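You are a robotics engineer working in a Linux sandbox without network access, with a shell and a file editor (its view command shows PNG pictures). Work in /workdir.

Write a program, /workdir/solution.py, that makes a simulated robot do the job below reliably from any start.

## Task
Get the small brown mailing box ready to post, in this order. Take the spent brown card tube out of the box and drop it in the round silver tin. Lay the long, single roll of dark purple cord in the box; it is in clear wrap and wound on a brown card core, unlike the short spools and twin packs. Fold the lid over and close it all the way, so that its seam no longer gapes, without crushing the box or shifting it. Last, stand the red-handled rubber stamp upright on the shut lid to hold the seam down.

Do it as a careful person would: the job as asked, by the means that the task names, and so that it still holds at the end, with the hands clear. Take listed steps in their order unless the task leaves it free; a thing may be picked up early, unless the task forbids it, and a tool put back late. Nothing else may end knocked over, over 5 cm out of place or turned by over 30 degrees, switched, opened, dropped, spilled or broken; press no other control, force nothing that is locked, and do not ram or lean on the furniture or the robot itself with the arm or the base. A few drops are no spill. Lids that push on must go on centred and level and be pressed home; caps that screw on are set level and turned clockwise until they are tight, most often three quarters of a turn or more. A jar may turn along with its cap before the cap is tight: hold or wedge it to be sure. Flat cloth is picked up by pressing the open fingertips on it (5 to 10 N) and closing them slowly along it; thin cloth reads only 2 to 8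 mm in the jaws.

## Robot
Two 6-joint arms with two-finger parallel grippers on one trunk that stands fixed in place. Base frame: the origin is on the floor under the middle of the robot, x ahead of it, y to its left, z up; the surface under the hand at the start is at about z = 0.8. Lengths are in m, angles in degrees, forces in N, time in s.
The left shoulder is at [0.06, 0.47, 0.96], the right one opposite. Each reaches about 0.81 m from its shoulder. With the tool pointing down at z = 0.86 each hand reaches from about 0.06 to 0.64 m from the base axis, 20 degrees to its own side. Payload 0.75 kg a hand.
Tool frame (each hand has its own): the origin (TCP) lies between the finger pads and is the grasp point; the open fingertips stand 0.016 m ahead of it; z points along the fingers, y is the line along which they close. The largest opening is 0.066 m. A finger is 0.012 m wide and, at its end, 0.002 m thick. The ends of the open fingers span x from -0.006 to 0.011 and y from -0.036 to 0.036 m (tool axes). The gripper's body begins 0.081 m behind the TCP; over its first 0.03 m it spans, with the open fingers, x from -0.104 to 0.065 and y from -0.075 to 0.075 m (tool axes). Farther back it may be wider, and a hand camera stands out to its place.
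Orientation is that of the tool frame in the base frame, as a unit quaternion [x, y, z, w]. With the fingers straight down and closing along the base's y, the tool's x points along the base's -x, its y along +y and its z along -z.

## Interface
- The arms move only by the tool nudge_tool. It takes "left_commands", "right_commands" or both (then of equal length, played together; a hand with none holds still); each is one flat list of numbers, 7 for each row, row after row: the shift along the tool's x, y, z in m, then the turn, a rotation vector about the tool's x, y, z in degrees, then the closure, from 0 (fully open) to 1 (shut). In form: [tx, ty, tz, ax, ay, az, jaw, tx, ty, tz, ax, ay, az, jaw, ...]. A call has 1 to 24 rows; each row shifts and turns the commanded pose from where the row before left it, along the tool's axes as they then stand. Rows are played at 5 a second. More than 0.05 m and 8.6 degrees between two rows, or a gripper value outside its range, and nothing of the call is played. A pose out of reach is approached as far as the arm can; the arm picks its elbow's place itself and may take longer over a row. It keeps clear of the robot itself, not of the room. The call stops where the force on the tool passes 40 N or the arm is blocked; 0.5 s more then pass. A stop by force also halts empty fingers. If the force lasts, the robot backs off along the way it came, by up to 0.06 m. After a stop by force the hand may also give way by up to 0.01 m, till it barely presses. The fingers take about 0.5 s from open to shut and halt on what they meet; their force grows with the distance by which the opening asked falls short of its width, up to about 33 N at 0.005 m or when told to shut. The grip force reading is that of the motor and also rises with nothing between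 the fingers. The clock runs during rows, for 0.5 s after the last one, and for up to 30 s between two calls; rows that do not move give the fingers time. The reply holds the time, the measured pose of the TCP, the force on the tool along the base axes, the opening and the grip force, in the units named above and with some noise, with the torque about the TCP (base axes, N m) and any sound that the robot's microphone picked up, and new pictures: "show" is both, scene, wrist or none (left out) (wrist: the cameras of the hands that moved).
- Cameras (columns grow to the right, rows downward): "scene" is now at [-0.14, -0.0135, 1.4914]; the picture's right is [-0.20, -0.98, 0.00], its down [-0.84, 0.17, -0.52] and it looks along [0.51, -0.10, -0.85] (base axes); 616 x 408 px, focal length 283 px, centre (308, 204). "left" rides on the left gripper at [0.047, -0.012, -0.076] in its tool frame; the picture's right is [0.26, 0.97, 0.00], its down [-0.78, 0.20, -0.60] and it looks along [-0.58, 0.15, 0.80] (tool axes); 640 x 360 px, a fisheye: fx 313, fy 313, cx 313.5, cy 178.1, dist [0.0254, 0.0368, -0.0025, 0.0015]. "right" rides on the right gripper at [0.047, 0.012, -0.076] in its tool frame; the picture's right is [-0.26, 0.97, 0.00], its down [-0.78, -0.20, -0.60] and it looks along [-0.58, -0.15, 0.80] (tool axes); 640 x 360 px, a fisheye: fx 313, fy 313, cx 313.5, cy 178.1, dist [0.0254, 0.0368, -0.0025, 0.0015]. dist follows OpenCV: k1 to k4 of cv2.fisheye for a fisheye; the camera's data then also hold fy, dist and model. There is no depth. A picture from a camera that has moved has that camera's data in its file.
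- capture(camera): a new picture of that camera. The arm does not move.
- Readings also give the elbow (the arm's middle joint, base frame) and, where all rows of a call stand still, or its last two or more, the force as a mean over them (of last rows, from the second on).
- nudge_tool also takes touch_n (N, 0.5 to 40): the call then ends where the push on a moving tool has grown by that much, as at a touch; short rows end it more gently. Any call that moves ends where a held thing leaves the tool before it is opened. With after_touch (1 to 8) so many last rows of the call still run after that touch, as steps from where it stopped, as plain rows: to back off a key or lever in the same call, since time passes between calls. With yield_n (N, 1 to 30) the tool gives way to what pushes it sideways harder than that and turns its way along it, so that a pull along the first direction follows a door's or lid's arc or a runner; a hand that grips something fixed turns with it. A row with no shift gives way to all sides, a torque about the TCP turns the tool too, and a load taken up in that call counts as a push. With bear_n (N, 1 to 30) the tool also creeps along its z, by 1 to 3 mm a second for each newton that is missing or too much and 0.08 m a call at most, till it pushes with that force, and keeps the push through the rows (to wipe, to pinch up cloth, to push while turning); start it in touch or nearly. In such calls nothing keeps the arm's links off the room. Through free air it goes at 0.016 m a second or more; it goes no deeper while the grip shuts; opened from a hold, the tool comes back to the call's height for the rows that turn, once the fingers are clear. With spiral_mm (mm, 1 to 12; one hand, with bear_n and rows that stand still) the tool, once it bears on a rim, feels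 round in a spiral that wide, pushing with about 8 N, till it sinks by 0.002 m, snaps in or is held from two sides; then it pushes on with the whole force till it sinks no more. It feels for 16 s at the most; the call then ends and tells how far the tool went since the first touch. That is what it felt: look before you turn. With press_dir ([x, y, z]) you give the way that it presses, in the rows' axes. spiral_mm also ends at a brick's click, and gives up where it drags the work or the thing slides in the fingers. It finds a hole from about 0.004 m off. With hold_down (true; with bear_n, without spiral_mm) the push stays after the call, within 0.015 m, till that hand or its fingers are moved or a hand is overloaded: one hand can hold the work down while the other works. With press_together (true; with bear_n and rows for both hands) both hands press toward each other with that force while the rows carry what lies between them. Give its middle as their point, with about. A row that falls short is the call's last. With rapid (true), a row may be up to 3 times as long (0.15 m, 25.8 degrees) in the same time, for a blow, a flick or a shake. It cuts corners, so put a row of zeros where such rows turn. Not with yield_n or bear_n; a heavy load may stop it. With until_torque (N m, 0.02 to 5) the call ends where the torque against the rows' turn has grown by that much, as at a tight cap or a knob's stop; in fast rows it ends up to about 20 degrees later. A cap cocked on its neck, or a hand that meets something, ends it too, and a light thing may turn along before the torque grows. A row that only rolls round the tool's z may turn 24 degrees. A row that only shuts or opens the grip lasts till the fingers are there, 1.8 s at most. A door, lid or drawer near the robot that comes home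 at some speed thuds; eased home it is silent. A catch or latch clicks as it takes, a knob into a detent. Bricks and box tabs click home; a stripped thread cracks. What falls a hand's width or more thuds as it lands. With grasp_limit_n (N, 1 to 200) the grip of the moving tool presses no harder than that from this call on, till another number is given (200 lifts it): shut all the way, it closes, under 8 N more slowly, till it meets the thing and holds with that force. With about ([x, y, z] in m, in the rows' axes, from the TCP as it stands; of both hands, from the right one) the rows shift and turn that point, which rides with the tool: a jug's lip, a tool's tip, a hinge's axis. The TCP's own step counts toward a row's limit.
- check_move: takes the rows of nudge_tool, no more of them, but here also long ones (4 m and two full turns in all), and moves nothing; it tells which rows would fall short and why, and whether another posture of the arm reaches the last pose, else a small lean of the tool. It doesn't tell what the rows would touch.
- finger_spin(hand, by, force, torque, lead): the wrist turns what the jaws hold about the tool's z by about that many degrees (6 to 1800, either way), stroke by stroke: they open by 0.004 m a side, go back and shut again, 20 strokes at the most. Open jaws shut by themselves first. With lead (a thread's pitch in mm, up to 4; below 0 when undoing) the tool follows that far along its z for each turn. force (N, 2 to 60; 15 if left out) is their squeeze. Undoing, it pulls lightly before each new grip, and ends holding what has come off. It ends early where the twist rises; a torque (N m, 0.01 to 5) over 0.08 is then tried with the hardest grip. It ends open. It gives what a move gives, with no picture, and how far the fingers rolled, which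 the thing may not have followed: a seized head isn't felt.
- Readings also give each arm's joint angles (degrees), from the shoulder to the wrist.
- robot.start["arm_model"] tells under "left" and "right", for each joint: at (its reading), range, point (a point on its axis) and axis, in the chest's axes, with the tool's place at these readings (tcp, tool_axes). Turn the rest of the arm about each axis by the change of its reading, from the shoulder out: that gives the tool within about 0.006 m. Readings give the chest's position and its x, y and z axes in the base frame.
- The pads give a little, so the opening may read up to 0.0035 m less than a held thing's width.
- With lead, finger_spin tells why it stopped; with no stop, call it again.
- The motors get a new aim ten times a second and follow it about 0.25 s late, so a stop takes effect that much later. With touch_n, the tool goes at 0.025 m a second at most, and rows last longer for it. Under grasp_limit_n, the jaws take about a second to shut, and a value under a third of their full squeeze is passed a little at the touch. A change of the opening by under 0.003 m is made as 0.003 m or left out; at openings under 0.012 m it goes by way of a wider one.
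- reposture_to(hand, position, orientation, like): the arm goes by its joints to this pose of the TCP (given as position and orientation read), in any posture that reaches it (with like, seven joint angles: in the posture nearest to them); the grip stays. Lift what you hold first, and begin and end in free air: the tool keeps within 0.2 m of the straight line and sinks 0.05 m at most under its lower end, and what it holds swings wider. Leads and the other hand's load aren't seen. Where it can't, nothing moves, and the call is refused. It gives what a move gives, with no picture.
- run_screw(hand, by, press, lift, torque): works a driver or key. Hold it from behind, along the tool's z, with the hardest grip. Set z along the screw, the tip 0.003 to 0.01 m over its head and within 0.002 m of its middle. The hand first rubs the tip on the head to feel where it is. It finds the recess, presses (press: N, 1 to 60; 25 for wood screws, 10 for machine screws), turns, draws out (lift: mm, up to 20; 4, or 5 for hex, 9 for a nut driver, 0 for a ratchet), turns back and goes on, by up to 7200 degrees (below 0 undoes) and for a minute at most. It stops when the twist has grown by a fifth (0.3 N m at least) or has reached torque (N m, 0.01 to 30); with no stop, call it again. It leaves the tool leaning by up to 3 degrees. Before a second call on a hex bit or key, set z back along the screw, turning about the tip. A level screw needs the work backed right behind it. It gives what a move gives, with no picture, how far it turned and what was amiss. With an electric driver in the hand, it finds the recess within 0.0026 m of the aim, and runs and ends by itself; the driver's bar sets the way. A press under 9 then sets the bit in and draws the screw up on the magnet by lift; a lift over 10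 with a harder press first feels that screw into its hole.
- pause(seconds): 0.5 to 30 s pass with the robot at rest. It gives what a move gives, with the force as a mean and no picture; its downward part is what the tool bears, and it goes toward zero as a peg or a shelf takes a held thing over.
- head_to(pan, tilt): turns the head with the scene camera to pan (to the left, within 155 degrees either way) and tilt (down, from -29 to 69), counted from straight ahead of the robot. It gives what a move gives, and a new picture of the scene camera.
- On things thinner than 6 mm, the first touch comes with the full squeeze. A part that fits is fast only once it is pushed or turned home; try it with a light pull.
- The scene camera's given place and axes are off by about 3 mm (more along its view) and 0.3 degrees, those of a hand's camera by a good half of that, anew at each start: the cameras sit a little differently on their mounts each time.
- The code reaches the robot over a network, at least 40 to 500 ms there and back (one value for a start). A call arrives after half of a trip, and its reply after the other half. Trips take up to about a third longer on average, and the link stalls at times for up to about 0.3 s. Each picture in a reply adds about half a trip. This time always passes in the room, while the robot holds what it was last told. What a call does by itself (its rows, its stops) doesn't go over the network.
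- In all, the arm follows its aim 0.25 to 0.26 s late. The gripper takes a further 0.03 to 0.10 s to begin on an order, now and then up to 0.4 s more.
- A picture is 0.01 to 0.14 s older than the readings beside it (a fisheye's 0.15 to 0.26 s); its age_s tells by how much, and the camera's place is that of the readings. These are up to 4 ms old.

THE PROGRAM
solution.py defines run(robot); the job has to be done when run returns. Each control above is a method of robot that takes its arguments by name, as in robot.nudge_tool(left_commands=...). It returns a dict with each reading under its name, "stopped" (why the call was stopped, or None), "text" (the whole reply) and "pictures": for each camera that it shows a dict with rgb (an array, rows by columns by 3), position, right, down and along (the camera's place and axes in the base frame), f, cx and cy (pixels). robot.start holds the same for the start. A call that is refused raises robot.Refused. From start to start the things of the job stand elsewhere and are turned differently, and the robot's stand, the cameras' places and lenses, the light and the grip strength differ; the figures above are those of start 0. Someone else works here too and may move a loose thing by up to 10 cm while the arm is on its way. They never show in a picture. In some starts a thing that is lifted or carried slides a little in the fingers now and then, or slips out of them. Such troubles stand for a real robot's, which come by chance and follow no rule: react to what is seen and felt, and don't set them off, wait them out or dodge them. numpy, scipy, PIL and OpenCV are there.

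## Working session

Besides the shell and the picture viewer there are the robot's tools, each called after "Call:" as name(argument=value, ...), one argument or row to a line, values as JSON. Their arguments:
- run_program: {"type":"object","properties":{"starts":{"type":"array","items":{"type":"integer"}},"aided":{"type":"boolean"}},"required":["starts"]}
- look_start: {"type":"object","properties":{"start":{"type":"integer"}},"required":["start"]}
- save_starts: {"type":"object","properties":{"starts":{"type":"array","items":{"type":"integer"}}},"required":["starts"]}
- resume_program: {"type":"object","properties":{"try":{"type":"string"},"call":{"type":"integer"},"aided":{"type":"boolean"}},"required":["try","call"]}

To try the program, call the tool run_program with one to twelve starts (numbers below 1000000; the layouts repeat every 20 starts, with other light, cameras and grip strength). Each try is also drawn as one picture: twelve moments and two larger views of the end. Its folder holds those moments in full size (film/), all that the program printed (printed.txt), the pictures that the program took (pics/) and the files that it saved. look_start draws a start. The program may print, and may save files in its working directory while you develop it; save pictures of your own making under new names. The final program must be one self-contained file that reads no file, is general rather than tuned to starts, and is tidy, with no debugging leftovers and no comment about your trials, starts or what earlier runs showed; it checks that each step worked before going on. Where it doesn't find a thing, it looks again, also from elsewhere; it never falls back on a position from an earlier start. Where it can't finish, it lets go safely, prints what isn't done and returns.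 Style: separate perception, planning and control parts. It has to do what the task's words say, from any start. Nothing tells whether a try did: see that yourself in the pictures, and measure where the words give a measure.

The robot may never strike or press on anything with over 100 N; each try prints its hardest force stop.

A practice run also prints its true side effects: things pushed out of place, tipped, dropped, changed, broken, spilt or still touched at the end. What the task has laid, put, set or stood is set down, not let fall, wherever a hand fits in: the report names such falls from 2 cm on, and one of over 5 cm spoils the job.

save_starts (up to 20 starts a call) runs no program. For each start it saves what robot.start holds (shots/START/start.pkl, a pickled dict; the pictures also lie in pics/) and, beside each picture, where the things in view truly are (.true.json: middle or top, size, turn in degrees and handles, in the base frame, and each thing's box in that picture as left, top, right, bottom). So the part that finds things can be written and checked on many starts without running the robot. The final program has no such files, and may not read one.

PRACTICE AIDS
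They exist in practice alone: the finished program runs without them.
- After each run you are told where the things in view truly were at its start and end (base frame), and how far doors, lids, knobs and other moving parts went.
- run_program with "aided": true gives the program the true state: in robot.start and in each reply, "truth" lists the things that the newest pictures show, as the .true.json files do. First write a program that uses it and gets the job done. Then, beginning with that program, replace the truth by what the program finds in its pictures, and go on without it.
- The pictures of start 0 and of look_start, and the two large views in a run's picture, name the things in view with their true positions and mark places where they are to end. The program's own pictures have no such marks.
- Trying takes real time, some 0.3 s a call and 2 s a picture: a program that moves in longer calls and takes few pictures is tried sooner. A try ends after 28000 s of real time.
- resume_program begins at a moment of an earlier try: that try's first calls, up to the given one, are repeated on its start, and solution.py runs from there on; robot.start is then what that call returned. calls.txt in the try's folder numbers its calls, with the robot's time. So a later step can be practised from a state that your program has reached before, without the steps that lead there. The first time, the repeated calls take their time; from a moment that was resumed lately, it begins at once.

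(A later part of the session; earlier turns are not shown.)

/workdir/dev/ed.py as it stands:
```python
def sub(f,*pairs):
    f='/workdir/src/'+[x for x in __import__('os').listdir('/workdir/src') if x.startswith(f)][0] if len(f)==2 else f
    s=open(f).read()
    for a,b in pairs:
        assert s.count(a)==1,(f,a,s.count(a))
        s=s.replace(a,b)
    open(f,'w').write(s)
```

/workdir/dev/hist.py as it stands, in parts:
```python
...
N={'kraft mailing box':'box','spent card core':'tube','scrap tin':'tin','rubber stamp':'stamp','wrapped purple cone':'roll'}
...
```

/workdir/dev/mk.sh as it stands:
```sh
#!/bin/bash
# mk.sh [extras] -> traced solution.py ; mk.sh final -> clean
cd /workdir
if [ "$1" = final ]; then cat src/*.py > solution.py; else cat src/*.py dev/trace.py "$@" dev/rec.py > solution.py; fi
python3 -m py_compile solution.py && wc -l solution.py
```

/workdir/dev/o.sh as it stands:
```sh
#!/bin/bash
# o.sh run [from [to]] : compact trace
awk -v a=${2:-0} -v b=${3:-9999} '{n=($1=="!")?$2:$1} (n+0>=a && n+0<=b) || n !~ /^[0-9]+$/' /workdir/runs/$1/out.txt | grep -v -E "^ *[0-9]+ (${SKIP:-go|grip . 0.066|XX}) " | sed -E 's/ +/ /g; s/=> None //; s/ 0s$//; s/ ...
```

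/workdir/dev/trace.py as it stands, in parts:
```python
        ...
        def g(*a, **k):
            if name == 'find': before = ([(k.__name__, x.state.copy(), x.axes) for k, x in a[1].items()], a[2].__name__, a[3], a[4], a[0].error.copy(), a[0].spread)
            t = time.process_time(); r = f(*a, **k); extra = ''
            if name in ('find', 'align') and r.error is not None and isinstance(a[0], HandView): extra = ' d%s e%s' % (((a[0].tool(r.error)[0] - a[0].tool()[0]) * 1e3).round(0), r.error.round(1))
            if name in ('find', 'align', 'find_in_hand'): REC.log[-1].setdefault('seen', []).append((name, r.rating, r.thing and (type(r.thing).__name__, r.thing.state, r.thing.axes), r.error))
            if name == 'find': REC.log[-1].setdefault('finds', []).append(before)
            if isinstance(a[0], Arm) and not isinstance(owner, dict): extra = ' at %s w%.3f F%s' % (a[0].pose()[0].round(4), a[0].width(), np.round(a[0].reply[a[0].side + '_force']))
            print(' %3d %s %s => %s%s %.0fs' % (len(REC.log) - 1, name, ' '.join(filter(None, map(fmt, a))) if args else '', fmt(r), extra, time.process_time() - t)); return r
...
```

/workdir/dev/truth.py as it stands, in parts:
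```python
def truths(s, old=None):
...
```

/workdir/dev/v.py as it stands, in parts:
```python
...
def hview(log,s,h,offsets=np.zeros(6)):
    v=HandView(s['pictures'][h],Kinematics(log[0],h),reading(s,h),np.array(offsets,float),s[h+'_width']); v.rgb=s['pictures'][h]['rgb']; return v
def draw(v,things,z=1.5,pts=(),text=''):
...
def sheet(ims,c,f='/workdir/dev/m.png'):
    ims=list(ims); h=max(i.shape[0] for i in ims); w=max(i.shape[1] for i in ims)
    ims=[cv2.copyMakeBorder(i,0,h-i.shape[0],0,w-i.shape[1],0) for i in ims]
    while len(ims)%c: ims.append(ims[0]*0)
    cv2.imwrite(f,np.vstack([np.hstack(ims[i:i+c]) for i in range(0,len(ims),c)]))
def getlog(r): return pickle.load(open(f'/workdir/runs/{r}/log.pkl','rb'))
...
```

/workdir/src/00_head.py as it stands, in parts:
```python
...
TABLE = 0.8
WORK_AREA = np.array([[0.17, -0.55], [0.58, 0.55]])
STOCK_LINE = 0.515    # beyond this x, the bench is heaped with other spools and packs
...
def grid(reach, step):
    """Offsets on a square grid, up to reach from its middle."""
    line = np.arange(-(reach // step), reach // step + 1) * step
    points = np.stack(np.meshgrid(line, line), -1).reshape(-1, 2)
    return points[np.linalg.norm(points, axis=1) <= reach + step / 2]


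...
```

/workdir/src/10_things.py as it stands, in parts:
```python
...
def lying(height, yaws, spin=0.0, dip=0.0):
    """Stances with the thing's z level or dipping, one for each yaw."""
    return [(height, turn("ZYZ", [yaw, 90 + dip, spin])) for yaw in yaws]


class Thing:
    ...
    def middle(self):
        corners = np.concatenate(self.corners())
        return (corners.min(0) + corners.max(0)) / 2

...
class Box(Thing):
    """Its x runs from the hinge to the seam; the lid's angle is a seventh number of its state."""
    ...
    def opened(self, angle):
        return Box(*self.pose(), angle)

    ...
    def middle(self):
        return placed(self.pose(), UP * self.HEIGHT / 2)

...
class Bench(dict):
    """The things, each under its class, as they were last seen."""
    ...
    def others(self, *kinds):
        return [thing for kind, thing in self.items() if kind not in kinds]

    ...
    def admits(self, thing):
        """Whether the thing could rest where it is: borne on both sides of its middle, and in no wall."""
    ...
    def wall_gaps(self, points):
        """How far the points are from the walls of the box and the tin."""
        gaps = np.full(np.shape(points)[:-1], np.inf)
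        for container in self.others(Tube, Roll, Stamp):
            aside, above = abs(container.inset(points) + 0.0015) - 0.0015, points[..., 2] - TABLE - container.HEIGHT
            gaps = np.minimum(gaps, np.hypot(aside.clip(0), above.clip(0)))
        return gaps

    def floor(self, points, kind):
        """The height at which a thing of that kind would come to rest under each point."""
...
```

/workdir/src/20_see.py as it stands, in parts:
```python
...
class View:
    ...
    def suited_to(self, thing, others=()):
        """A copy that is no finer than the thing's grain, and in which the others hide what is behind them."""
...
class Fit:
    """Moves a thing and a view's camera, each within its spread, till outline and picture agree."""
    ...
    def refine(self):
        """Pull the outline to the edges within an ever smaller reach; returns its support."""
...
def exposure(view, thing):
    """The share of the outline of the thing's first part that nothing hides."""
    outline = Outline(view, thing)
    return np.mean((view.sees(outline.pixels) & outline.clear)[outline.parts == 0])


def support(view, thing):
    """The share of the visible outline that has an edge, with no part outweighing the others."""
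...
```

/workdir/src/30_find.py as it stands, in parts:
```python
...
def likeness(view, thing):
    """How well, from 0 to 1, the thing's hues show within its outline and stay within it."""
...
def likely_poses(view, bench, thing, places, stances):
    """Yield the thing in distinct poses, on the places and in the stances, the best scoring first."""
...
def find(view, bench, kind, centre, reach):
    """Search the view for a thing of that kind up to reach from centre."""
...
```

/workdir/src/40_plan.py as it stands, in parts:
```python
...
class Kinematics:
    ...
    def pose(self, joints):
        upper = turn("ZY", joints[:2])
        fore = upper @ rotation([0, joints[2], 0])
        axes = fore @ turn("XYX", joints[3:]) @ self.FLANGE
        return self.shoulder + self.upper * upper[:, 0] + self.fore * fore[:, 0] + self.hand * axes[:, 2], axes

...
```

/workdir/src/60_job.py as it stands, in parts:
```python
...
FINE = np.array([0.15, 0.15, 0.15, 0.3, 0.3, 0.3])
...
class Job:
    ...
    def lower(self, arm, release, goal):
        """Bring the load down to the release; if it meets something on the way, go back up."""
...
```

```bash
cd /workdir && cat dev/trace.py dev/rec.py dev/lib.py dev/truth.py && cd dev && time python3 refind.py 018_start46 018_start49 018_start48 018_start41
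```

```text
def _trace():
    import time
    def fmt(x):
        if isinstance(x, Sighting): return 'S(%.2f %s)' % (x.rating, fmt(x.thing))
        if isinstance(x, Transfer): return 'T(%.1f %s %s -> %s %s)' % (x.cost, x.arm and x.arm.side, fmt(x.grasp), fmt(x.release), fmt(x.goal.landmark))
        if isinstance(x, Box): return 'Box%s yaw %.1f lid %.1f' % (x.state[:2].round(4), rotation_vector(x.pose()[1])[2], x.angle)
        if isinstance(x, Thing): return '%s%s z%s' % (type(x).__name__, x.pose()[0].round(4), x.pose()[1][:, 2].round(2))
        if isinstance(x, type): return x.__name__
        if isinstance(x, Arm): return x.side
        if isinstance(x, np.ndarray) and x.shape == (3, 3):
            a = Rotation.from_matrix(x @ np.diag([-1., 1, -1])).as_euler('ZYX', degrees=True); return '<%d,%d,%d>' % tuple(np.round(a * [1, -1, 1]))
        if isinstance(x, np.ndarray): return str(x.round(3))
        if isinstance(x, Goal): return ''
        if isinstance(x, tuple): return '(' + ' '.join(fmt(y) for y in x) + ')'
        if isinstance(x, (float, np.floating)): return '%.3f' % x
        return str(x) if isinstance(x, (bool, np.bool_, int, str, type(None))) else ''
    def wrap(owner, name, args=True):
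        f = owner[name] if isinstance(owner, dict) else getattr(owner, name)
        def g(*a, **k):
            if name == 'find': before = ([(k.__name__, x.state.copy(), x.axes) for k, x in a[1].items()], a[2].__name__, a[3], a[4], a[0].error.copy(), a[0].spread)
            t = time.process_time(); r = f(*a, **k); extra = ''
            if name in ('find', 'align') and r.error is not None and isinstance(a[0], HandView): extra = ' d%s e%s' % (((a[0].tool(r.error)[0] - a[0].tool()[0]) * 1e3).round(0), r.error.round(1))
            if name in ('find', 'align', 'find_in_hand'): REC.log[-1].setdefault('seen', []).append((name, r.rating, r.thing and (type(r.thing).__name__, r.thing.state, r.thing.axes), r.error))
            if name == 'find': REC.log[-1].setdefault('finds', []).append(before)
            if isinstance(a[0], Arm) and not isinstance(owner, dict): extra = ' at %s w%.3f F%s' % (a[0].pose()[0].round(4), a[0].width(), np.round(a[0].reply[a[0].side + '_force']))
            print(' %3d %s %s => %s%s %.0fs' % (len(REC.log) - 1, name, ' '.join(filter(None, map(fmt, a))) if args else '', fmt(r), extra, time.process_time() - t)); return r
        if isinstance(owner, dict): owner[name] = g
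        else: setattr(owner, name, g)
    for n in ('find', 'align'): wrap(globals(), n, False)
    for n in ('find_in_hand',): wrap(globals(), n)
    for n in ('plan_move', 'plan_nudge'): wrap(globals(), n, False)
    for n in ('settle', 'bear_down', 'grip', 'rise', 'feel_floor', 'go'): wrap(Arm, n)
    for n in ('travel', 'pick', 'put', 'lower', 'note_slip', 'has_moved', 'put_aside', 'nudge'): wrap(Job, n)
    play = Arm.play
    def p(self, rows, **o):
        n = len(REC.log)
        try: return play(self, rows, **o)
        finally:
            s = REC.log[n]; snd = [l for l in s['text'].splitlines() if 'sound' in l.lower() or 'hear' in l.lower()]
            if s['stopped'] or snd: print('! %d %s %s' % (n, s['stopped'], snd))
    Arm.play = p
_trace()


class _Recorder:
    def __init__(self, robot):
        self._r = robot; self.start = robot.start; self.Refused = robot.Refused; self.log = []
        self._add('start', {}, robot.start)
    def _add(self, name, kw, s):
        d = {k: v for k, v in s.items() if k not in ('pictures',)}
        d['pictures'] = {c: dict(p) for c, p in s.get('pictures', {}).items()}
        d['call'] = (name, kw); self.log.append(d)
    def __getattr__(self, name):
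        f = getattr(self._r, name)
        def g(**kw):
            assert len(self.log) < 330, 'too many calls'
            s = f(**kw); self._add(name, kw, s); return s
        return g
_run = run
def run(robot):
    import pickle, traceback
    np.set_printoptions(suppress=True, linewidth=200)
    r = _Recorder(robot); globals()['REC'] = r
    import io, contextlib
    buf = io.StringIO(); tb = None
    with contextlib.redirect_stdout(buf):
        try: _run(r)
        except Exception: tb = traceback.format_exc()
    open('out.txt', 'w').write(buf.getvalue() + (tb or ''))
    print('\n'.join(l[:200] for l in buf.getvalue().splitlines() if not l.startswith(('left', 'right', ' ', '#')))[-900:])
    if tb: print(tb[-500:])
    pickle.dump(r.log, open('log.pkl', 'wb'))
import glob
def load(*names):
    src=''.join(open(f).read() for f in sorted(glob.glob('/workdir/src/*.py')) if not names or f.split('/')[-1][:2] in names)
    g={}; exec(compile(src,'solution_src','exec'),g); return g
def truths(s, old=None):
    T={t['name']:t for t in s.get('truth',[]) if 'size' in t and 'centre' in t}; o=dict(old or {})
    l=[t for t in s.get('truth',[]) if t['name']=='mailing box lid']
    if l:
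        p=l[0]['pivot']; a=l[0]['axis']; yaw=np.degrees(np.arctan2(a[0],-a[1]))
        if 'kraft mailing box' in T: yaw=T['kraft mailing box']['yaw']-90
        c=np.array(p)-turn('Z',[yaw])@Box.HINGE
        o['box']=Box([c[0],c[1],.8],turn('Z',[yaw]),l[0]['now'])
    if 'spent card core' in T: t=T['spent card core']; o['tube']=Tube(t['centre'],turn('ZY',[t['yaw']+90,t['tilt']]))
    if 'scrap tin' in T: o['tin']=Tin([*T['scrap tin']['centre'][:2],.8])
    if 'rubber stamp' in T: t=T['rubber stamp']; o['stamp']=Stamp([*t['centre'][:2],t['foot_top_z'][0]],turn('Z',[t['yaw']+90]))
    if 'wrapped purple cone' in T: t=T['wrapped purple cone']; A=turn('ZY',[t['yaw']+90,t['tilt']]); o['roll']=Roll(t['centre']-.0087*A[:,2]-.004*A[:,1],A)
    for t in o.values(): t.spread[:]=0
    return o
018_start46 25 Tube was 0.37 now 0.36 err [109.   6.   6.] dip 90 true 0 2s
018_start46 51 Roll was 0.32 now 0.55 err [-9.  5.  9.] dip 31 true 1 3s
018_start49 14 Tube was 0.86 now 0.87 err [0. 1. 0.] dip 90 true 90 3s
018_start49 34 Tube was 0.73 now 0.72 err [ 2. -1.  1.] dip 0 true 0 3s
018_start49 54 Tube was 0.28 now 0.19 err [93. 70. -3.] dip 0 true 0 3s
018_start49 78 Roll was 0.72 now 0.62 err [-7.  4. 12.] dip 31 true 1 3s
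018_start48 39 Tube was 0.95 now 0.97 err [ 0. -1.  0.] dip 89 true 90 2s
018_start48 60 Roll was 0.74 now 0.14 err [33.  3.  1.] dip 0 true 1 2s
018_start48 79 Roll was 0.96 now 0.90 err [-7.  9.  0.] dip 0 true 1 3s
018_start41 14 Tube was 0.82 now 0.82 err [1. 1. 0.] dip 90 true 90 3s
018_start41 28 Tube was 0.67 now 0.67 err [ 3.  4. -9.] dip 0 true 33 4s
real	0m31.139s
user	0m31.041s
sys	0m0.115s
```

```bash
cd /workdir/dev && cat > g1.py <<'EOF'
from v import *
from hist import N
import __main__
def setup(r,idx):
    log=getlog(r); B=Bench(); T={}
    for i,s in enumerate(log[:idx+1]):
        for t in s.get('truth',[]):
            if t['name'] in N and 'centre' in t: T[N[t['name']]]=t
        for k,(nm,rating,th,e) in enumerate(s.get('seen',[])):
            if not th or nm=='find_in_hand': continue
            K=globals()[th[0]]; t=K(); t.state,t.axes=th[1].copy(),th[2]; h=list(s['pictures'])[0] if s['pictures'] else None
            if K in (Box,Tin) and rating>.5:
                if K is Box and nm=='find' and Box in B: t=t.opened(B[Box].angle)
                if nm=='find' or K is Box: B[K]=t
    return log,B,T,h,e
def cands(v,B,kind,centre,reach):
    thing = B.get(kind) or kind(centre)
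    view = v.suited_to(thing, B.others(kind))
    places = np.insert(grid(reach, kind.STEP) + centre[:2], 2, TABLE, axis=1)
    places = places[(WORK_AREA[0] < places[:, :2]).all(1) & (places[:, :2] < WORK_AREA[1]).all(1)]
    places[:, 2] = B.floor(places, kind)
    by_walls = places[B.wall_gaps(places) < 0.035]
    error=view.error; out=[]
    for spots, stances, perched in ((places, kind.STANCES, 0), (by_walls, kind.PERCHES, 1)):
        view.error = error
        for trial in list(itertools.islice(likely_poses(view, B, thing, spots, stances), 6 - 2 * perched)):
            view.error, trial.spread = error, np.array(kind.SPREAD)
            trial.spread[2:5] += perched * np.array([0.002, 4, 4])
            m0=trial.middle()
            r=Fit(view, trial).refine()
            print(perched,m0.round(3),trial.middle().round(3),trial.pose()[1][:,2].round(2),'sup %.2f like %.2f adm %d exp %.2f'%(r,likeness(view,trial),B.admits(trial),exposure(view,trial)))
            out.append(trial)
    return out
if __name__=='__main__':
    ims=[]
    for r,idx in (('018_start46',51),('018_start49',78),('018_start48',60),('018_start41',28)):
        log,B,T,h,e=setup(r,idx); K=Tube if idx==28 else Roll; tr=T[K.__name__.lower()]
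        print(r,idx,tr['centre'],tr['yaw'],tr['tilt'],'box',T['box']['centre'],B[Box].middle())
        v=hview(log,log[idx],h,e); v.spread=FINE/3
        c=cands(v,B,K,np.array(tr['centre'])+[.02,0,0],.13)
        tt=truths(log[idx]).get(K.__name__.lower())
        v=hview(log,log[idx],h,e); g=find(v,B,K,np.array(tr['centre'])+[.02,0,0],.13)
        ims.append(draw(v,[g.thing,B[Box]],1.4))
    sheet(ims,2)
EOF
python3 g1.py
```

```text
018_start46 51 [0.424, 0.088, 0.822] 79.0 91 box [0.39, -0.001, 0.821] [ 0.38551938 -0.00300936  0.82090689]
0 [0.412 0.08  0.815] [0.413 0.079 0.815] [ 1. -0. -0.] sup 0.49 like 0.49 adm 1 exp 0.71
0 [0.416 0.096 0.815] [0.417 0.097 0.815] [-1.    0.03  0.  ] sup 0.55 like 1.00 adm 1 exp 1.00
0 [0.564 0.132 0.815] [0.572 0.129 0.815] [-0.63  0.78 -0.  ] sup 0.60 like 0.78 adm 1 exp 1.00
0 [0.376 0.084 0.815] [0.376 0.08  0.815] [ 0.94  0.33 -0.  ] sup 0.53 like 0.43 adm 0 exp 0.77
0 [0.564 0.116 0.815] [0.562 0.114 0.815] [-0.96  0.29 -0.  ] sup 0.36 like 0.77 adm 1 exp 1.00
0 [0.532 0.156 0.815] [0.527 0.158 0.815] [-0.95  0.3   0.  ] sup 0.53 like 0.00 adm 1 exp 0.67
1 [0.416 0.088 0.843] [0.416 0.089 0.846] [-0.77  0.29  0.58] sup 0.75 like 1.00 adm 0 exp 1.00
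1 [0.404 0.088 0.843] [0.406 0.085 0.842] [0.75 0.16 0.64] sup 0.62 like 0.53 adm 1 exp 0.96
1 [0.416 0.088 0.833] [0.41  0.091 0.831] [ 0.83 -0.24  0.51] sup 0.67 like 1.00 adm 1 exp 1.00
1 [ 0.416 -0.024  0.847] [ 0.42  -0.023  0.846] [-0.1   0.84  0.53] sup 0.66 like 0.00 adm 1 exp 0.91
018_start49 78 [0.426, 0.178, 0.819] 90.0 91 box [0.389, 0.096, 0.821] [0.38294928 0.09585077 0.82088489]
0 [0.41  0.19  0.815] [0.409 0.184 0.815] [ 1.   -0.04 -0.  ] sup 0.63 like 1.00 adm 1 exp 1.00
0 [0.374 0.178 0.815] [0.378 0.176 0.815] [ 0.97  0.25 -0.  ] sup 0.44 like 0.59 adm 0 exp 0.79
0 [0.562 0.23  0.815] [0.563 0.231 0.815] [-0.64  0.77 -0.  ] sup 0.58 like 0.72 adm 1 exp 1.00
0 [0.394 0.19  0.815] [0.399 0.185 0.815] [ 1.   -0.03 -0.  ] sup 0.44 like 0.95 adm 1 exp 1.00
0 [0.546 0.242 0.815] [0.548 0.246 0.815] [-0.24  0.97  0.  ] sup 0.59 like 0.06 adm 1 exp 0.80
0 [0.526 0.258 0.815] [0.521 0.26  0.815] [-0.97  0.26 -0.  ] sup 0.52 like 0.00 adm 1 exp 0.65
1 [0.41  0.182 0.833] [0.413 0.182 0.831] [-0.86 -0.01  0.52] sup 0.75 like 1.00 adm 1 exp 1.00
1 [0.406 0.182 0.833] [0.407 0.184 0.828] [0.78 0.09 0.62] sup 0.53 like 1.00 adm 1 exp 1.00
1 [0.398 0.182 0.855] [0.399 0.183 0.853] [ 1.   -0.02  0.06] sup 0.74 like 1.00 adm 1 exp 1.00
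1 [0.374 0.182 0.833] [0.373 0.18  0.833] [-0.93  0.09  0.35] sup 0.60 like 0.55 adm 1 exp 0.79
018_start48 60 [0.513, 0.248, 0.814] -139.0 91 box [0.39, 0.097, 0.821] [0.38331061 0.09741185 0.82085346]
0 [0.549 0.224 0.815] [0.555 0.221 0.815] [-0.97  0.23 -0.  ] sup 0.44 like 0.59 adm 1 exp 1.00
0 [0.565 0.236 0.815] [0.564 0.236 0.815] [-0.66  0.75  0.  ] sup 0.45 like 0.43 adm 1 exp 0.91
0 [0.577 0.212 0.815] [0.582 0.213 0.815] [ 0.69  0.73 -0.  ] sup 0.47 like 0.89 adm 1 exp 1.00
0 [0.577 0.216 0.815] [0.577 0.22  0.815] [-0.48  0.88 -0.  ] sup 0.37 like 0.66 adm 1 exp 1.00
0 [0.537 0.252 0.815] [0.539 0.251 0.815] [0.84 0.54 0.  ] sup 0.45 like 0.64 adm 1 exp 0.91
0 [0.569 0.192 0.815] [0.568 0.192 0.815] [0.51 0.86 0.  ] sup 0.38 like 0.98 adm 1 exp 1.00
1 [0.421 0.184 0.855] [0.41  0.186 0.855] [ 1.    0.01 -0.  ] sup 0.23 like 0.00 adm 0 exp 1.00
1 [0.421 0.184 0.833] [0.407 0.184 0.833] [-0.92  0.03  0.38] sup 0.27 like 0.00 adm 1 exp 1.00
1 [0.421 0.184 0.833] [0.407 0.184 0.833] [0.92 0.04 0.38] sup 0.26 like 0.00 adm 1 exp 1.00
1 [0.437 0.18  0.833] [0.418 0.184 0.833] [-0.92  0.04  0.38] sup 0.21 like 0.00 adm 1 exp 1.00
018_start41 28 [0.364, -0.018, 0.825] -86.0 57 box [0.39, 0.0, 0.821] [0.38809327 0.0032939  0.820877  ]
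0 [ 0.364 -0.01   0.816] [ 0.365 -0.01   0.816] [-0.95  0.3  -0.  ] sup 0.72 like 1.00 adm 1 exp 1.00
0 [ 0.38  -0.01   0.816] [ 0.381 -0.002  0.815] [0.41 0.91 0.  ] sup 0.37 like 1.00 adm 1 exp 1.00
0 [ 0.372 -0.03   0.816] [ 0.367 -0.033  0.816] [0.4  0.92 0.  ] sup 0.06 like 1.00 adm 1 exp 0.85
0 [ 0.372 -0.042  0.825] [ 0.37  -0.045  0.825] [0. 0. 1.] sup 0.43 like 1.00 adm 1 exp 0.79
0 [ 0.348 -0.022  0.825] [ 0.343 -0.016  0.825] [-0. -0.  1.] sup 0.35 like 1.00 adm 0 exp 0.62
0 [ 0.38  -0.014  0.816] [ 0.384 -0.016  0.816] [ 0.95 -0.3  -0.  ] sup 0.34 like 1.00 adm 1 exp 1.00
1 [ 0.364 -0.014  0.825] [ 0.363 -0.016  0.827] [ 0.83  0.03 -0.56] sup 0.71 like 1.00 adm 1 exp 1.00
1 [ 0.368 -0.018  0.825] [ 0.363 -0.017  0.828] [-0.79  0.46 -0.39] sup 0.48 like 1.00 adm 0 exp 1.00
1 [ 0.348 -0.014  0.828] [ 0.358 -0.015  0.829] [ 0.54  0.26 -0.8 ] sup 0.53 like 1.00 adm 1 exp 0.98
1 [ 0.372 -0.05   0.828] [ 0.366 -0.051  0.826] [-0.12 -0.56 -0.82] sup 0.61 like 1.00 adm 0 exp 0.81
```

View /workdir/dev/m.png

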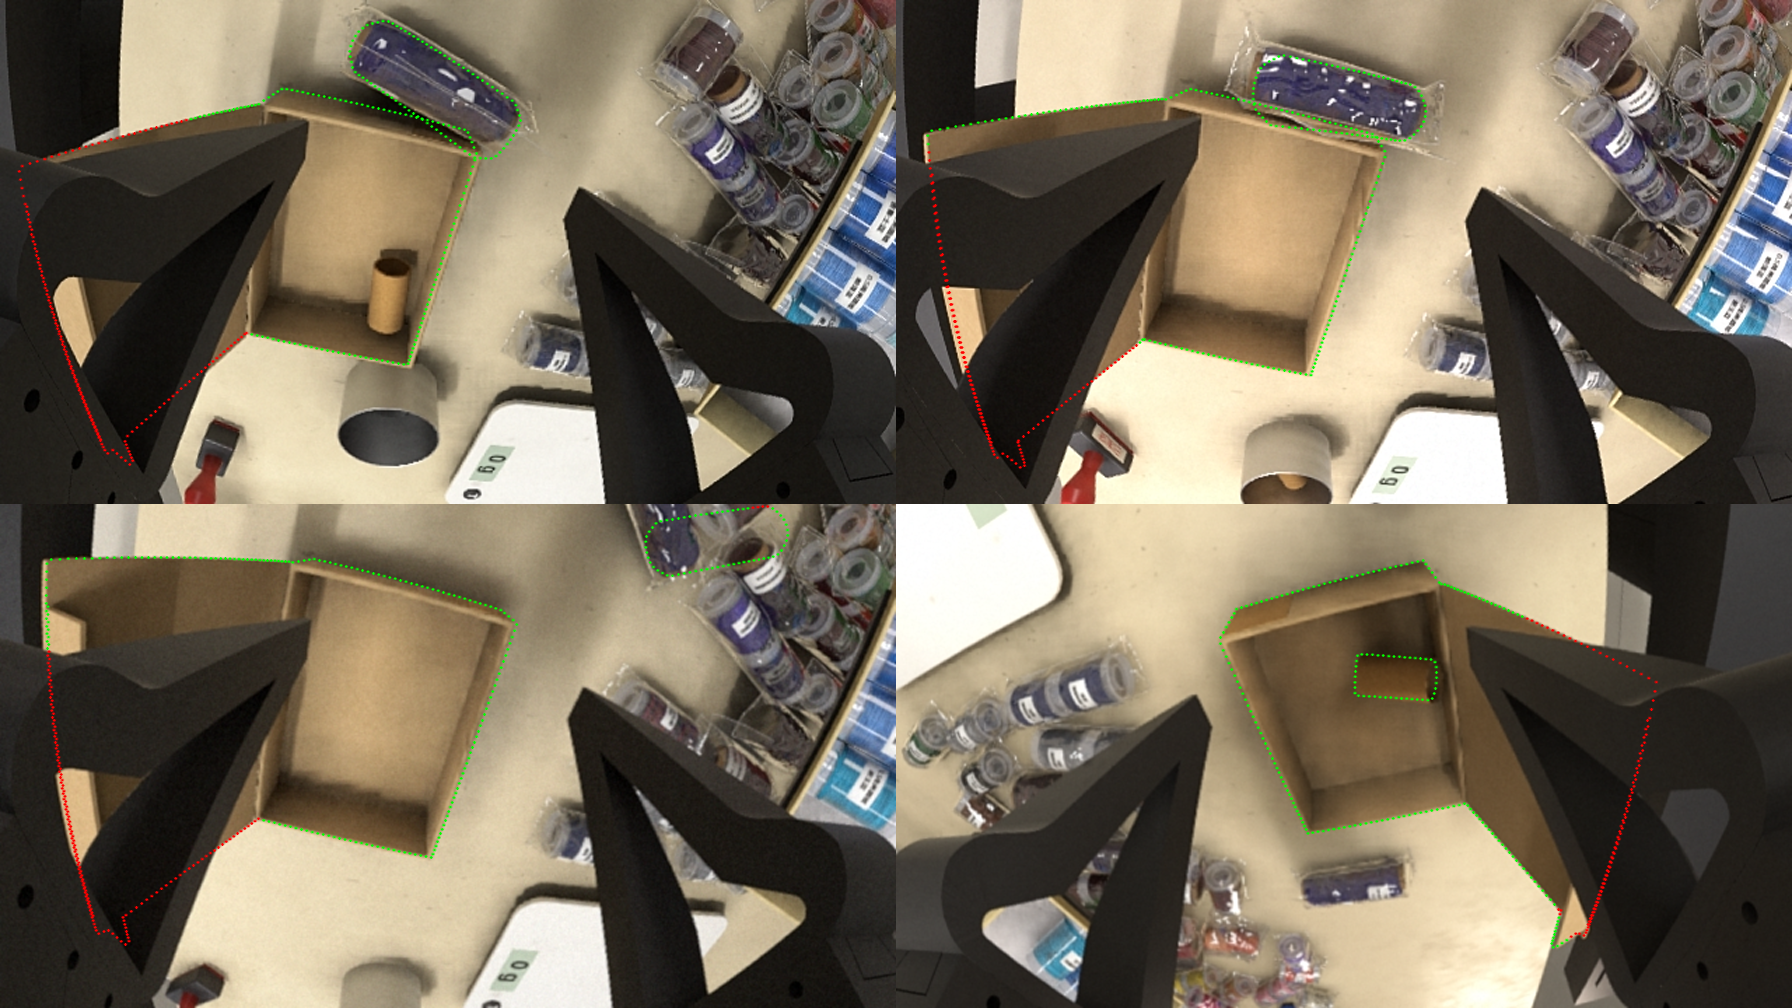

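```bash
cd /workdir/dev && cat ed.py && python3 - <<'EOF'
from ed import sub
sub('10',("""    PERCHES = (lying(RADIUS + Box.HEIGHT - Box.FLOOR / 2, range(0, 180, 12))
""","""    PERCHES = (lying(0.021, range(0, 180, 12)) + lying(RADIUS + Box.HEIGHT - Box.FLOOR / 2, range(0, 180, 12))
"""))
sub('30',("abs(trial.axes[:, 2] @ other.axes[:, 2]) < 0.7 for","abs(trial.axes[:, 2] @ other.axes[:, 2]) < 0.93 for"),
 ("for trial in list(itertools.islice(likely_poses(view, bench, thing, spots, stances), 6 - 2 * perched)):","for trial in list(itertools.islice(likely_poses(view, bench, thing, spots, stances), 7)):"))
EOF
sed -i 's/6 - 2 \* perched/7/' g1.py; python3 g1.py | cut -c1-120 | awk '$1!="0"'
```

```text
def sub(f,*pairs):
    f='/workdir/src/'+[x for x in __import__('os').listdir('/workdir/src') if x.startswith(f)][0] if len(f)==2 else f
    s=open(f).read()
    for a,b in pairs:
        assert s.count(a)==1,(f,a,s.count(a))
        s=s.replace(a,b)
    open(f,'w').write(s)
018_start46 51 [0.424, 0.088, 0.822] 79.0 91 box [0.39, -0.001, 0.821] [ 0.38551938 -0.00300936  0.82090689]
1 [0.416 0.088 0.843] [0.416 0.089 0.846] [-0.77  0.29  0.58] sup 0.75 like 1.00 adm 0 exp 1.00
1 [0.412 0.084 0.833] [0.414 0.082 0.832] [-0.91  0.09  0.4 ] sup 0.58 like 0.52 adm 1 exp 0.95
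1 [0.404 0.088 0.843] [0.406 0.085 0.842] [0.75 0.16 0.64] sup 0.62 like 0.53 adm 1 exp 0.96
1 [0.412 0.08  0.821] [0.411 0.08  0.821] [ 1.   -0.   -0.06] sup 0.44 like 0.47 adm 1 exp 0.72
1 [0.416 0.096 0.821] [0.414 0.089 0.818] [-0.95  0.32  0.06] sup 0.73 like 1.00 adm 1 exp 0.98
1 [0.412 0.088 0.833] [0.41  0.09  0.831] [ 0.83 -0.25  0.49] sup 0.67 like 1.00 adm 1 exp 1.00
1 [ 0.416 -0.024  0.847] [ 0.42  -0.023  0.846] [-0.1   0.84  0.53] sup 0.66 like 0.00 adm 1 exp 0.91
018_start49 78 [0.426, 0.178, 0.819] 90.0 91 box [0.389, 0.096, 0.821] [0.38294928 0.09585077 0.82088489]
1 [0.41  0.19  0.821] [0.41  0.183 0.817] [ 1.   -0.03 -0.09] sup 0.72 like 1.00 adm 1 exp 1.00
1 [0.41  0.182 0.833] [0.413 0.182 0.831] [-0.86 -0.01  0.52] sup 0.75 like 1.00 adm 1 exp 1.00
1 [0.406 0.182 0.833] [0.407 0.184 0.828] [0.78 0.09 0.62] sup 0.53 like 1.00 adm 1 exp 1.00
1 [0.398 0.182 0.855] [0.399 0.183 0.853] [ 1.   -0.02  0.06] sup 0.74 like 1.00 adm 1 exp 1.00
1 [0.406 0.19  0.833] [0.405 0.184 0.831] [ 0.92 -0.    0.39] sup 0.47 like 1.00 adm 1 exp 1.00
1 [0.374 0.182 0.833] [0.373 0.18  0.833] [-0.93  0.09  0.35] sup 0.60 like 0.55 adm 1 exp 0.79
1 [0.394 0.19  0.821] [0.399 0.184 0.82 ] [ 1.   -0.02  0.  ] sup 0.48 like 0.96 adm 1 exp 1.00
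018_start48 60 [0.513, 0.248, 0.814] -139.0 91 box [0.39, 0.097, 0.821] [0.38331061 0.09741185 0.82085346]
1 [0.421 0.184 0.855] [0.41  0.186 0.855] [ 1.    0.01 -0.  ] sup 0.23 like 0.00 adm 0 exp 1.00
1 [0.421 0.184 0.843] [0.403 0.185 0.843] [0.81 0.06 0.58] sup 0.28 like 0.00 adm 1 exp 1.00
1 [0.421 0.184 0.833] [0.407 0.184 0.833] [-0.92  0.03  0.38] sup 0.27 like 0.00 adm 1 exp 1.00
1 [0.421 0.184 0.821] [0.409 0.183 0.821] [ 1.  0. -0.] sup 0.28 like 0.00 adm 1 exp 1.00
1 [0.437 0.18  0.833] [0.418 0.184 0.833] [-0.92  0.04  0.38] sup 0.21 like 0.00 adm 1 exp 1.00
1 [0.449 0.188 0.821] [0.441 0.184 0.821] [1.   0.04 0.  ] sup 0.13 like 0.00 adm 1 exp 1.00
1 [0.437 0.196 0.833] [0.426 0.184 0.833] [-0.92  0.05  0.38] sup 0.17 like 0.00 adm 1 exp 1.00
018_start41 28 [0.364, -0.018, 0.825] -86.0 57 box [0.39, 0.0, 0.821] [0.38809327 0.0032939  0.820877  ]
1 [ 0.364 -0.014  0.825] [ 0.363 -0.016  0.827] [ 0.83  0.03 -0.56] sup 0.71 like 1.00 adm 1 exp 1.00
1 [ 0.368 -0.018  0.825] [ 0.363 -0.017  0.828] [-0.79  0.46 -0.39] sup 0.48 like 1.00 adm 0 exp 1.00
1 [ 0.372 -0.022  0.825] [ 0.373 -0.025  0.824] [ 0.21  0.75 -0.63] sup 0.55 like 1.00 adm 1 exp 1.00
1 [ 0.372 -0.026  0.828] [ 0.367 -0.019  0.828] [-0.38  0.54 -0.75] sup 0.46 like 1.00 adm 0 exp 1.00
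1 [ 0.352 -0.014  0.828] [ 0.358 -0.015  0.828] [ 0.65  0.17 -0.74] sup 0.72 like 1.00 adm 1 exp 0.88
1 [ 0.372 -0.05   0.828] [ 0.366 -0.051  0.826] [-0.12 -0.56 -0.82] sup 0.61 like 1.00 adm 0 exp 0.81
1 [ 0.372 -0.034  0.825] [ 0.369 -0.032  0.826] [-0.38 -0.69 -0.61] sup 0.29 like 1.00 adm 0 exp 1.00
```

```bash
cd /workdir/dev && python3 - <<'EOF'
from ed import sub
sub('30',("""            surprise = (0.3 * np.linalg.norm(trial.middle()[:2] - centre[:2]) + 0.08 * perched
                        + 0.05 * abs(trial.axes[2, 2] - thing.axes[2, 2]) + 4 * max(0, trial.middle()[0] - STOCK_LINE))
""","""            x, y, z = trial.middle()
            surprise = (0.3 * np.hypot(x - centre[0], y - centre[1]) + 4 * max(0, x - STOCK_LINE)
                        + 0.05 * abs(trial.axes[2, 2] - thing.axes[2, 2]) + perched * 3 * (z - TABLE - 0.01))
"""))
EOF
python3 refind.py 018_start46 018_start49 018_start43 018_start44 018_start41 018_start40 018_start57
```

```text
018_start46 25 Tube was 0.37 now 0.36 err [109.   6.   6.] dip 90 true 0 4s
018_start46 51 Roll was 0.32 now 0.76 err [-5.  2. -7.] dip 0 true 1 5s
018_start49 14 Tube was 0.86 now 0.87 err [0. 1. 0.] dip 90 true 90 4s
018_start49 34 Tube was 0.73 now 0.74 err [-1.  3.  6.] dip 5 true 0 4s
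018_start49 54 Tube was 0.28 now 0.33 err [ 64. -19.   6.] dip 90 true 0 4s
018_start49 78 Roll was 0.72 now 0.64 err [-7.  4. 12.] dip 31 true 1 4s
018_start43 22 Tube was 0.80 now 0.80 err [-0.  0.  0.] dip 90 true 90 4s
018_start43 41 Tube was 0.83 now 0.83 err [-0.  1.  0.] dip 90 true 90 4s
018_start43 64 Roll was 0.85 now 0.69 err [-9.  8.  2.] dip 2 true 1 6s
018_start43 86 Roll was 0.96 now 0.66 err [-7. -1. -2.] dip 0 true 1 6s
018_start44 26 Tube was 0.95 now 0.94 err [ 0. -0.  1.] dip 0 true 0 4s
018_start44 53 Roll was 0.94 now 0.78 err [ 1. 13.  2.] dip 3 true 1 6s
018_start44 69 Roll was 0.96 now 0.70 err [6. 6. 0.] dip 0 true 1 6s
018_start41 14 Tube was 0.82 now 0.82 err [1. 1. 0.] dip 90 true 90 4s
018_start41 28 Tube was 0.67 now 0.67 err [ 3.  4. -9.] dip 0 true 33 4s
018_start40 24 Tube was 0.94 now 0.94 err [-0. -1.  1.] dip 0 true 0 4s
018_start40 47 Roll was 0.98 now 0.85 err [-14.  -0.   1.] dip 0 true 1 5s
018_start40 65 Roll was 0.82 now 0.78 err [-8.  9.  1.] dip 0 true 1 6s
018_start57 14 Tube was 0.84 now 0.88 err [-0.  1.  0.] dip 90 true 90 4s
018_start57 94 Tube was 0.92 now 0.90 err [-7.  4.  1.] dip 0 true 0 4s
018_start57 113 Roll was 0.93 now 0.72 err [-15.   1.   1.] dip 0 true 1 4s
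018_start57 131 Roll was 0.82 now 0.72 err [-9. 11.  1.] dip 0 true 1 6s
```

```bash
cd /workdir/dev && cat p1.py && timeout 560 python3 p1.py
```

```text
from v import *
from types import SimpleNamespace as NS
def ang(x): return '<%d,%d,%d>'%tuple(np.round(Rotation.from_matrix(x@np.diag([-1.,1,-1])).as_euler('ZYX',degrees=True)*[1,-1,1]))
def show(p): return '%.1f %s %s -> %s%s'%(p.cost,p.arm.side[0],ang(p.grasp[1]),ang(p.release[1]),'' if p.goal.landmark else ' STOP%s'%p.goal.spot[:2].round(2)) if p.arm else 'NONE'
def setup(k):
    st=pickle.load(open(f'/workdir/shots/{k}/start.pkl','rb')); import json; T={}
    for c in ('left','right','scene'):
        d=json.load(open(f'/workdir/shots/{k}/pics/000_{c}.true.json')); T=truths({'truth':d if isinstance(d,list) else d['things']},T)
    return [Arm(NS(start=st),s) for s in ('left','right')],benchof(T)
if __name__=='__main__':
  for k in range(20):
    arms,B=setup(k)
    if len(B)<5: print(k,'missing'); continue
    t0=time.time(); o=[show(plan_move(arms,B,B[Tube],in_tin(B)))]; del B[Tube]; o.append(show(plan_move(arms,B,B[Roll],in_box(B)))); del B[Roll]
    a,s=plan_fold(arms,B); o.append(a.side[0]+ang(s[0][1])); B[Box]=B[Box].opened(0); o.append(show(plan_move(arms,B,B[Stamp],on_lid(B))))
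    print(k,'%.2f'%B[Box].state[1],' | '.join(o),'%.0fs'%(time.time()-t0))
0 0.00 7.2 r <120,26,0> -> <30,10,0> | 10.5 l <0,18,0> -> <-87,19,-8> | l<-60,18,0> | 0.6 r <45,18,0> -> <60,18,0> 10s
1 0.00 7.2 r <120,26,0> -> <45,2,0> | 10.5 l <0,18,0> -> <-87,19,-8> | r<60,18,0> | 0.6 r <45,18,0> -> <60,18,0> 13s
2 0.00 7.1 r <120,26,0> -> <45,2,0> | 10.5 l <0,18,0> -> <-87,19,-8> | r<60,18,0> | 0.3 r <30,18,0> -> <60,18,0> 10s
3 0.00 7.2 r <120,26,0> -> <30,10,0> | 10.5 l <0,18,0> -> <-87,19,-8> | l<-60,18,0> | 0.3 r <30,18,0> -> <60,18,0> 9s
4 0.00 7.0 r <120,26,0> -> <30,10,0> | 10.5 l <0,18,0> -> <-87,19,-8> | r<60,18,0> | 0.7 r <30,18,0> -> <60,18,0> 8s
5 0.10 10.9 l <-105,18,-8> -> <-75,34,0> | 8.7 l <0,10,0> -> <-87,11,-16> | l<-45,18,0> | 7.0 l <-75,42,0> -> <-75,42,0> 8s
6 0.00 7.2 r <120,26,0> -> <45,10,0> | 10.5 l <0,18,0> -> <-87,19,-8> | l<-60,18,0> | 0.4 r <45,18,0> -> <60,18,0> 10s
7 0.00 7.2 r <120,26,0> -> <30,10,0> | 10.5 l <0,18,0> -> <-87,19,-8> | r<60,18,0> | 0.4 r <30,18,0> -> <60,18,0> 9s
8 0.10 12.6 r <105,42,0> -> <45,10,0> | 8.7 l <0,10,0> -> <-87,11,-16> | l<-45,18,0> | 10.9 l <-75,50,0> -> <45,50,0> 7s
9 0.10 12.4 r <105,42,0> -> <45,10,0> | 8.7 l <0,10,0> -> <-87,11,-16> | l<-45,18,0> | 2.3 l <-75,34,0> -> <-45,34,0> 7s
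10 missing
11 0.00 7.1 r <120,26,0> -> <45,10,0> | 10.5 l <0,18,0> -> <-87,19,-8> | r<60,18,0> | 0.4 r <45,18,0> -> <60,18,0> 13s
12 0.00 7.0 r <120,26,0> -> <30,10,0> | 10.5 l <0,18,0> -> <-87,19,-8> | l<-60,18,0> | 0.3 r <45,18,0> -> <60,18,0> 9s
13 0.00 7.0 r <120,26,0> -> <30,10,0> | 10.5 l <0,18,0> -> <-87,19,-8> | r<60,18,0> | 0.7 r <15,18,0> -> <60,18,0> 8s
14 0.00 7.1 r <120,26,0> -> <30,10,0> | 10.5 l <0,18,0> -> <-87,19,-8> | r<60,18,0> | 0.3 r <15,18,0> -> <60,18,0> 9s
15 0.05 10.2 r <120,42,-8> -> <60,18,0> | 8.7 l <0,10,0> -> <-87,11,-16> | l<-60,18,0> | 2.9 r <60,26,0> -> <60,26,0> 13s
16 0.00 7.2 r <120,26,0> -> <30,10,0> | 10.5 l <0,18,0> -> <-87,19,-8> | l<-60,18,0> | 0.3 r <45,18,0> -> <60,18,0> 9s
17 missing
18 missing
19 0.05 10.2 r <120,42,-8> -> <60,18,0> | 8.7 l <0,10,0> -> <-87,11,-16> | l<-60,18,0> | 3.1 r <45,26,0> -> <60,26,0> 17s
```

```bash
cd /workdir/dev && cat > g2.py <<'EOF'
from g1 import *
ims=[]
for r,idx in (('018_start43',86),('018_start44',69),('018_start57',113),('018_start43',64)):
    log,B,T,h,e=setup(r,idx); K=Roll; tr=T['roll']
    print(r,idx,tr['centre'],tr['yaw'],tr['tilt'],'box',T['box']['centre'],B[Box].middle().round(3),B[Box].angle)
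    v=hview(log,log[idx],h,e); v.spread=FINE/3
    g=find(v,B,K,np.array(tr['centre'])+[.02,0,0],.13); w=v.suited_to(g.thing,B.others(K)); w.error=g.error
    print(g.rating,support(w,g.thing),likeness(w,g.thing),exposure(w,g.thing),g.thing.middle())
    ims.append(draw(v,[g.thing,B[Box]],1.2))
sheet(ims,2)
EOF
python3 g2.py
```

```text
018_start43 86 [0.39, -0.013, 0.821] 180.0 91 box [0.39, -0.001, 0.821] [0.395 0.001 0.821] 111.67598220708085
0.6575312751540531 0.7115384615384616 0.9959239130434783 1.0 [ 0.38810633 -0.01139386  0.81918637]
018_start44 69 [0.387, -0.012, 0.819] -2.0 91 box [0.393, 0.0, 0.821] [0.39  0.003 0.821] 111.02722819118756
0.7025422639934473 0.7358490566037735 0.9989258861439313 1.0 [ 0.38940682 -0.00292274  0.81910714]
018_start57 113 [0.422, 0.18, 0.814] -121.0 91 box [0.382, 0.053, 0.821] [0.381 0.056 0.821] 114.43656652373073
0.7222041769390717 1.0 0.9976303317535545 0.4482758620689655 [0.40550685 0.18418809 0.81500748]
018_start43 64 [0.431, 0.043, 0.856] -151.0 91 box [0.39, 0.0, 0.821] [0.388 0.007 0.821] 109.63978419079407
0.690421950916543 0.8679245283018868 0.9987129987129987 1.0 [0.41932818 0.05809791 0.85760335]
```

View /workdir/dev/m.png

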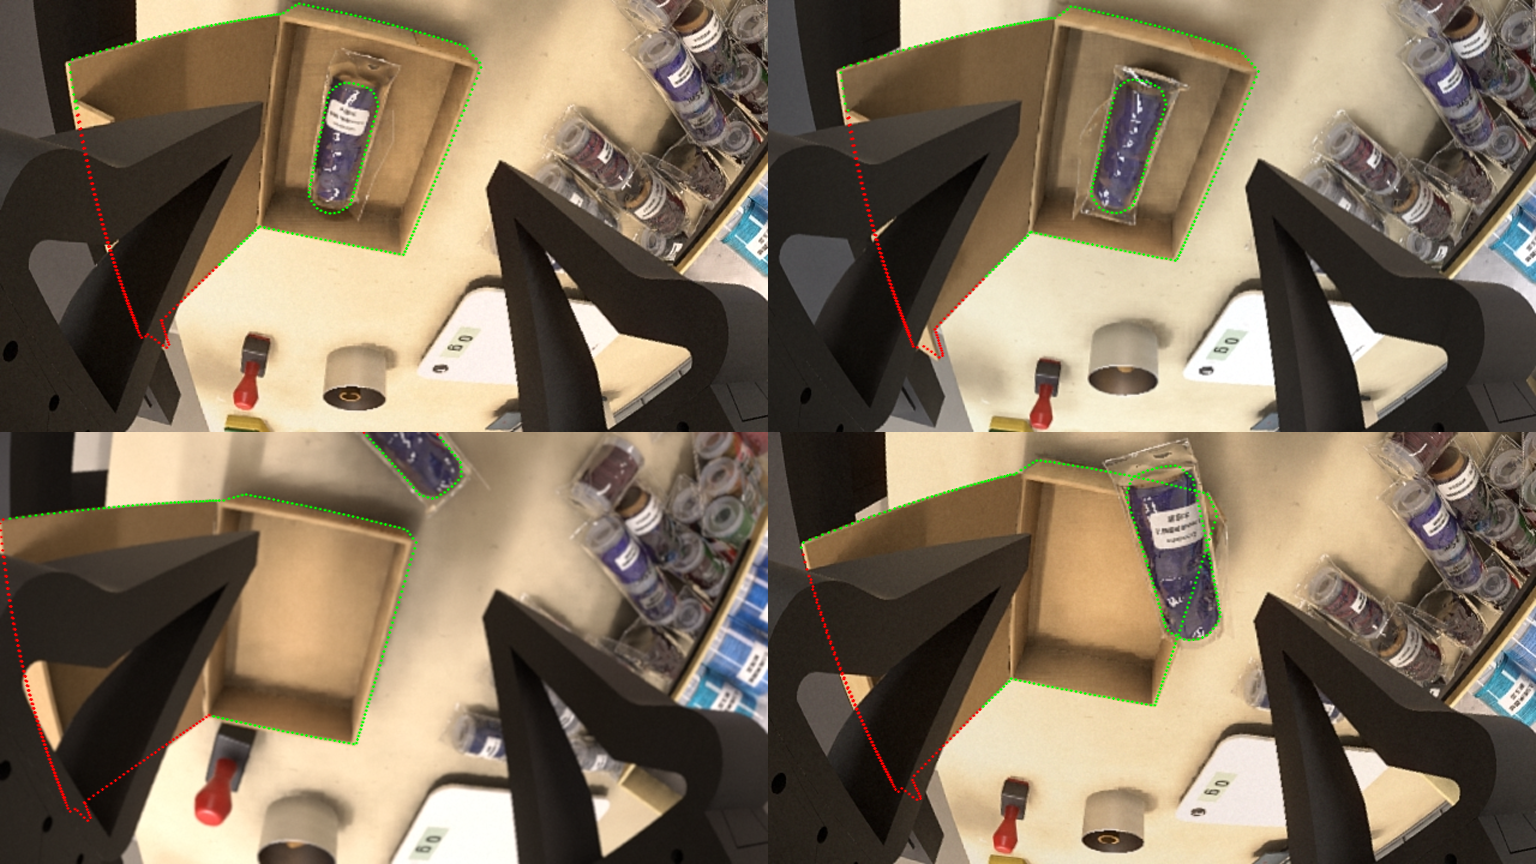

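```bash
cd /workdir && diff <(sed -n '/^def support/,/^# How sure/p;/^def find(/,/^def align/p' src_017/*.py) <(sed -n '/^def support/,/^# How sure/p;/^def find(/,/^def align/p' src/*.py); SKIP='go|grip|travel|settle|rise|bear_down|feel_floor|lower|find_in_hand' bash dev/o.sh 018_start43 84 87
```

```text
1,5c1,2
< def support(view, thing, needed=0.35):
<     """The share of the visible outline that has an edge, with no part outweighing the others.
< 
<     At least the needed share of the outline counts as visible.
<     """
---
> def support(view, thing):
>     """The share of the visible outline that has an edge, with no part outweighing the others."""
13c10
<     return weights @ met / max(weights @ shown, needed * weights.sum())
---
>     return weights @ met / max(weights @ shown, 0.35 * weights.sum())
23a21
>     by_walls = places[bench.wall_gaps(places) < 0.035]
25c23
<     for trial in list(itertools.islice(filter(bench.admits, likely_poses(view, thing, places)), 6)):
---
>     for spots, stances, perched in ((places, kind.STANCES, 0), (by_walls, kind.PERCHES, 1)):
27,31c25,33
<         trial.spread = np.array([0.01, 0.01, 0.0005, 0.5, 0.5, 15, 10])[:len(trial.state)]
<         rating = Fit(view, trial).refine() * likeness(view, trial) * bench.admits(trial)
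<         rating *= min(1, support(view, trial, 0.8) + 0.4)
<         surprise = np.linalg.norm(trial.middle()[:2] - centre[:2]) + 0.15 * abs(trial.axes[2, 2] - thing.axes[2, 2])
<         sightings.append(Sighting(rating - 0.3 * surprise, trial, view.error))
---
>         for trial in list(itertools.islice(likely_poses(view, bench, thing, spots, stances), 7)):
>             view.error, trial.spread = error, np.array(kind.SPREAD)
>             trial.spread[2:5] += perched * np.array([0.002, 4, 4])
>             rating = Fit(view, trial).refine() * likeness(view, trial) * bench.admits(trial)
>             rating *= min(1, 0.2 + 1.3 * exposure(view, trial))
>             x, y, z = trial.middle()
>             surprise = (0.3 * np.hypot(x - centre[0], y - centre[1]) + 4 * max(0, x - STOCK_LINE)
>                         + 0.05 * abs(trial.axes[2, 2] - thing.axes[2, 2]) + perched * 3 * (z - TABLE - 0.01))
>             sightings.append(Sighting(rating - surprise, trial, view.error))
 86 align => S(.87 Box[.3947 .0013] yaw .0 lid 111.7) d[0 0 2] e[-.1 .4 -.8 1.8 1.2 -2]
 86 find => S(.96 Roll[.3881 -.0015 .8191] z[-.01 1 0]) d[0 -0 0] e[-.1 .4 -.8 1.8 1.1 -2] 4s
The box is ready to post.
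```

```bash
cd /workdir && bash dev/mk.sh
```

```text
1683 solution.py
```

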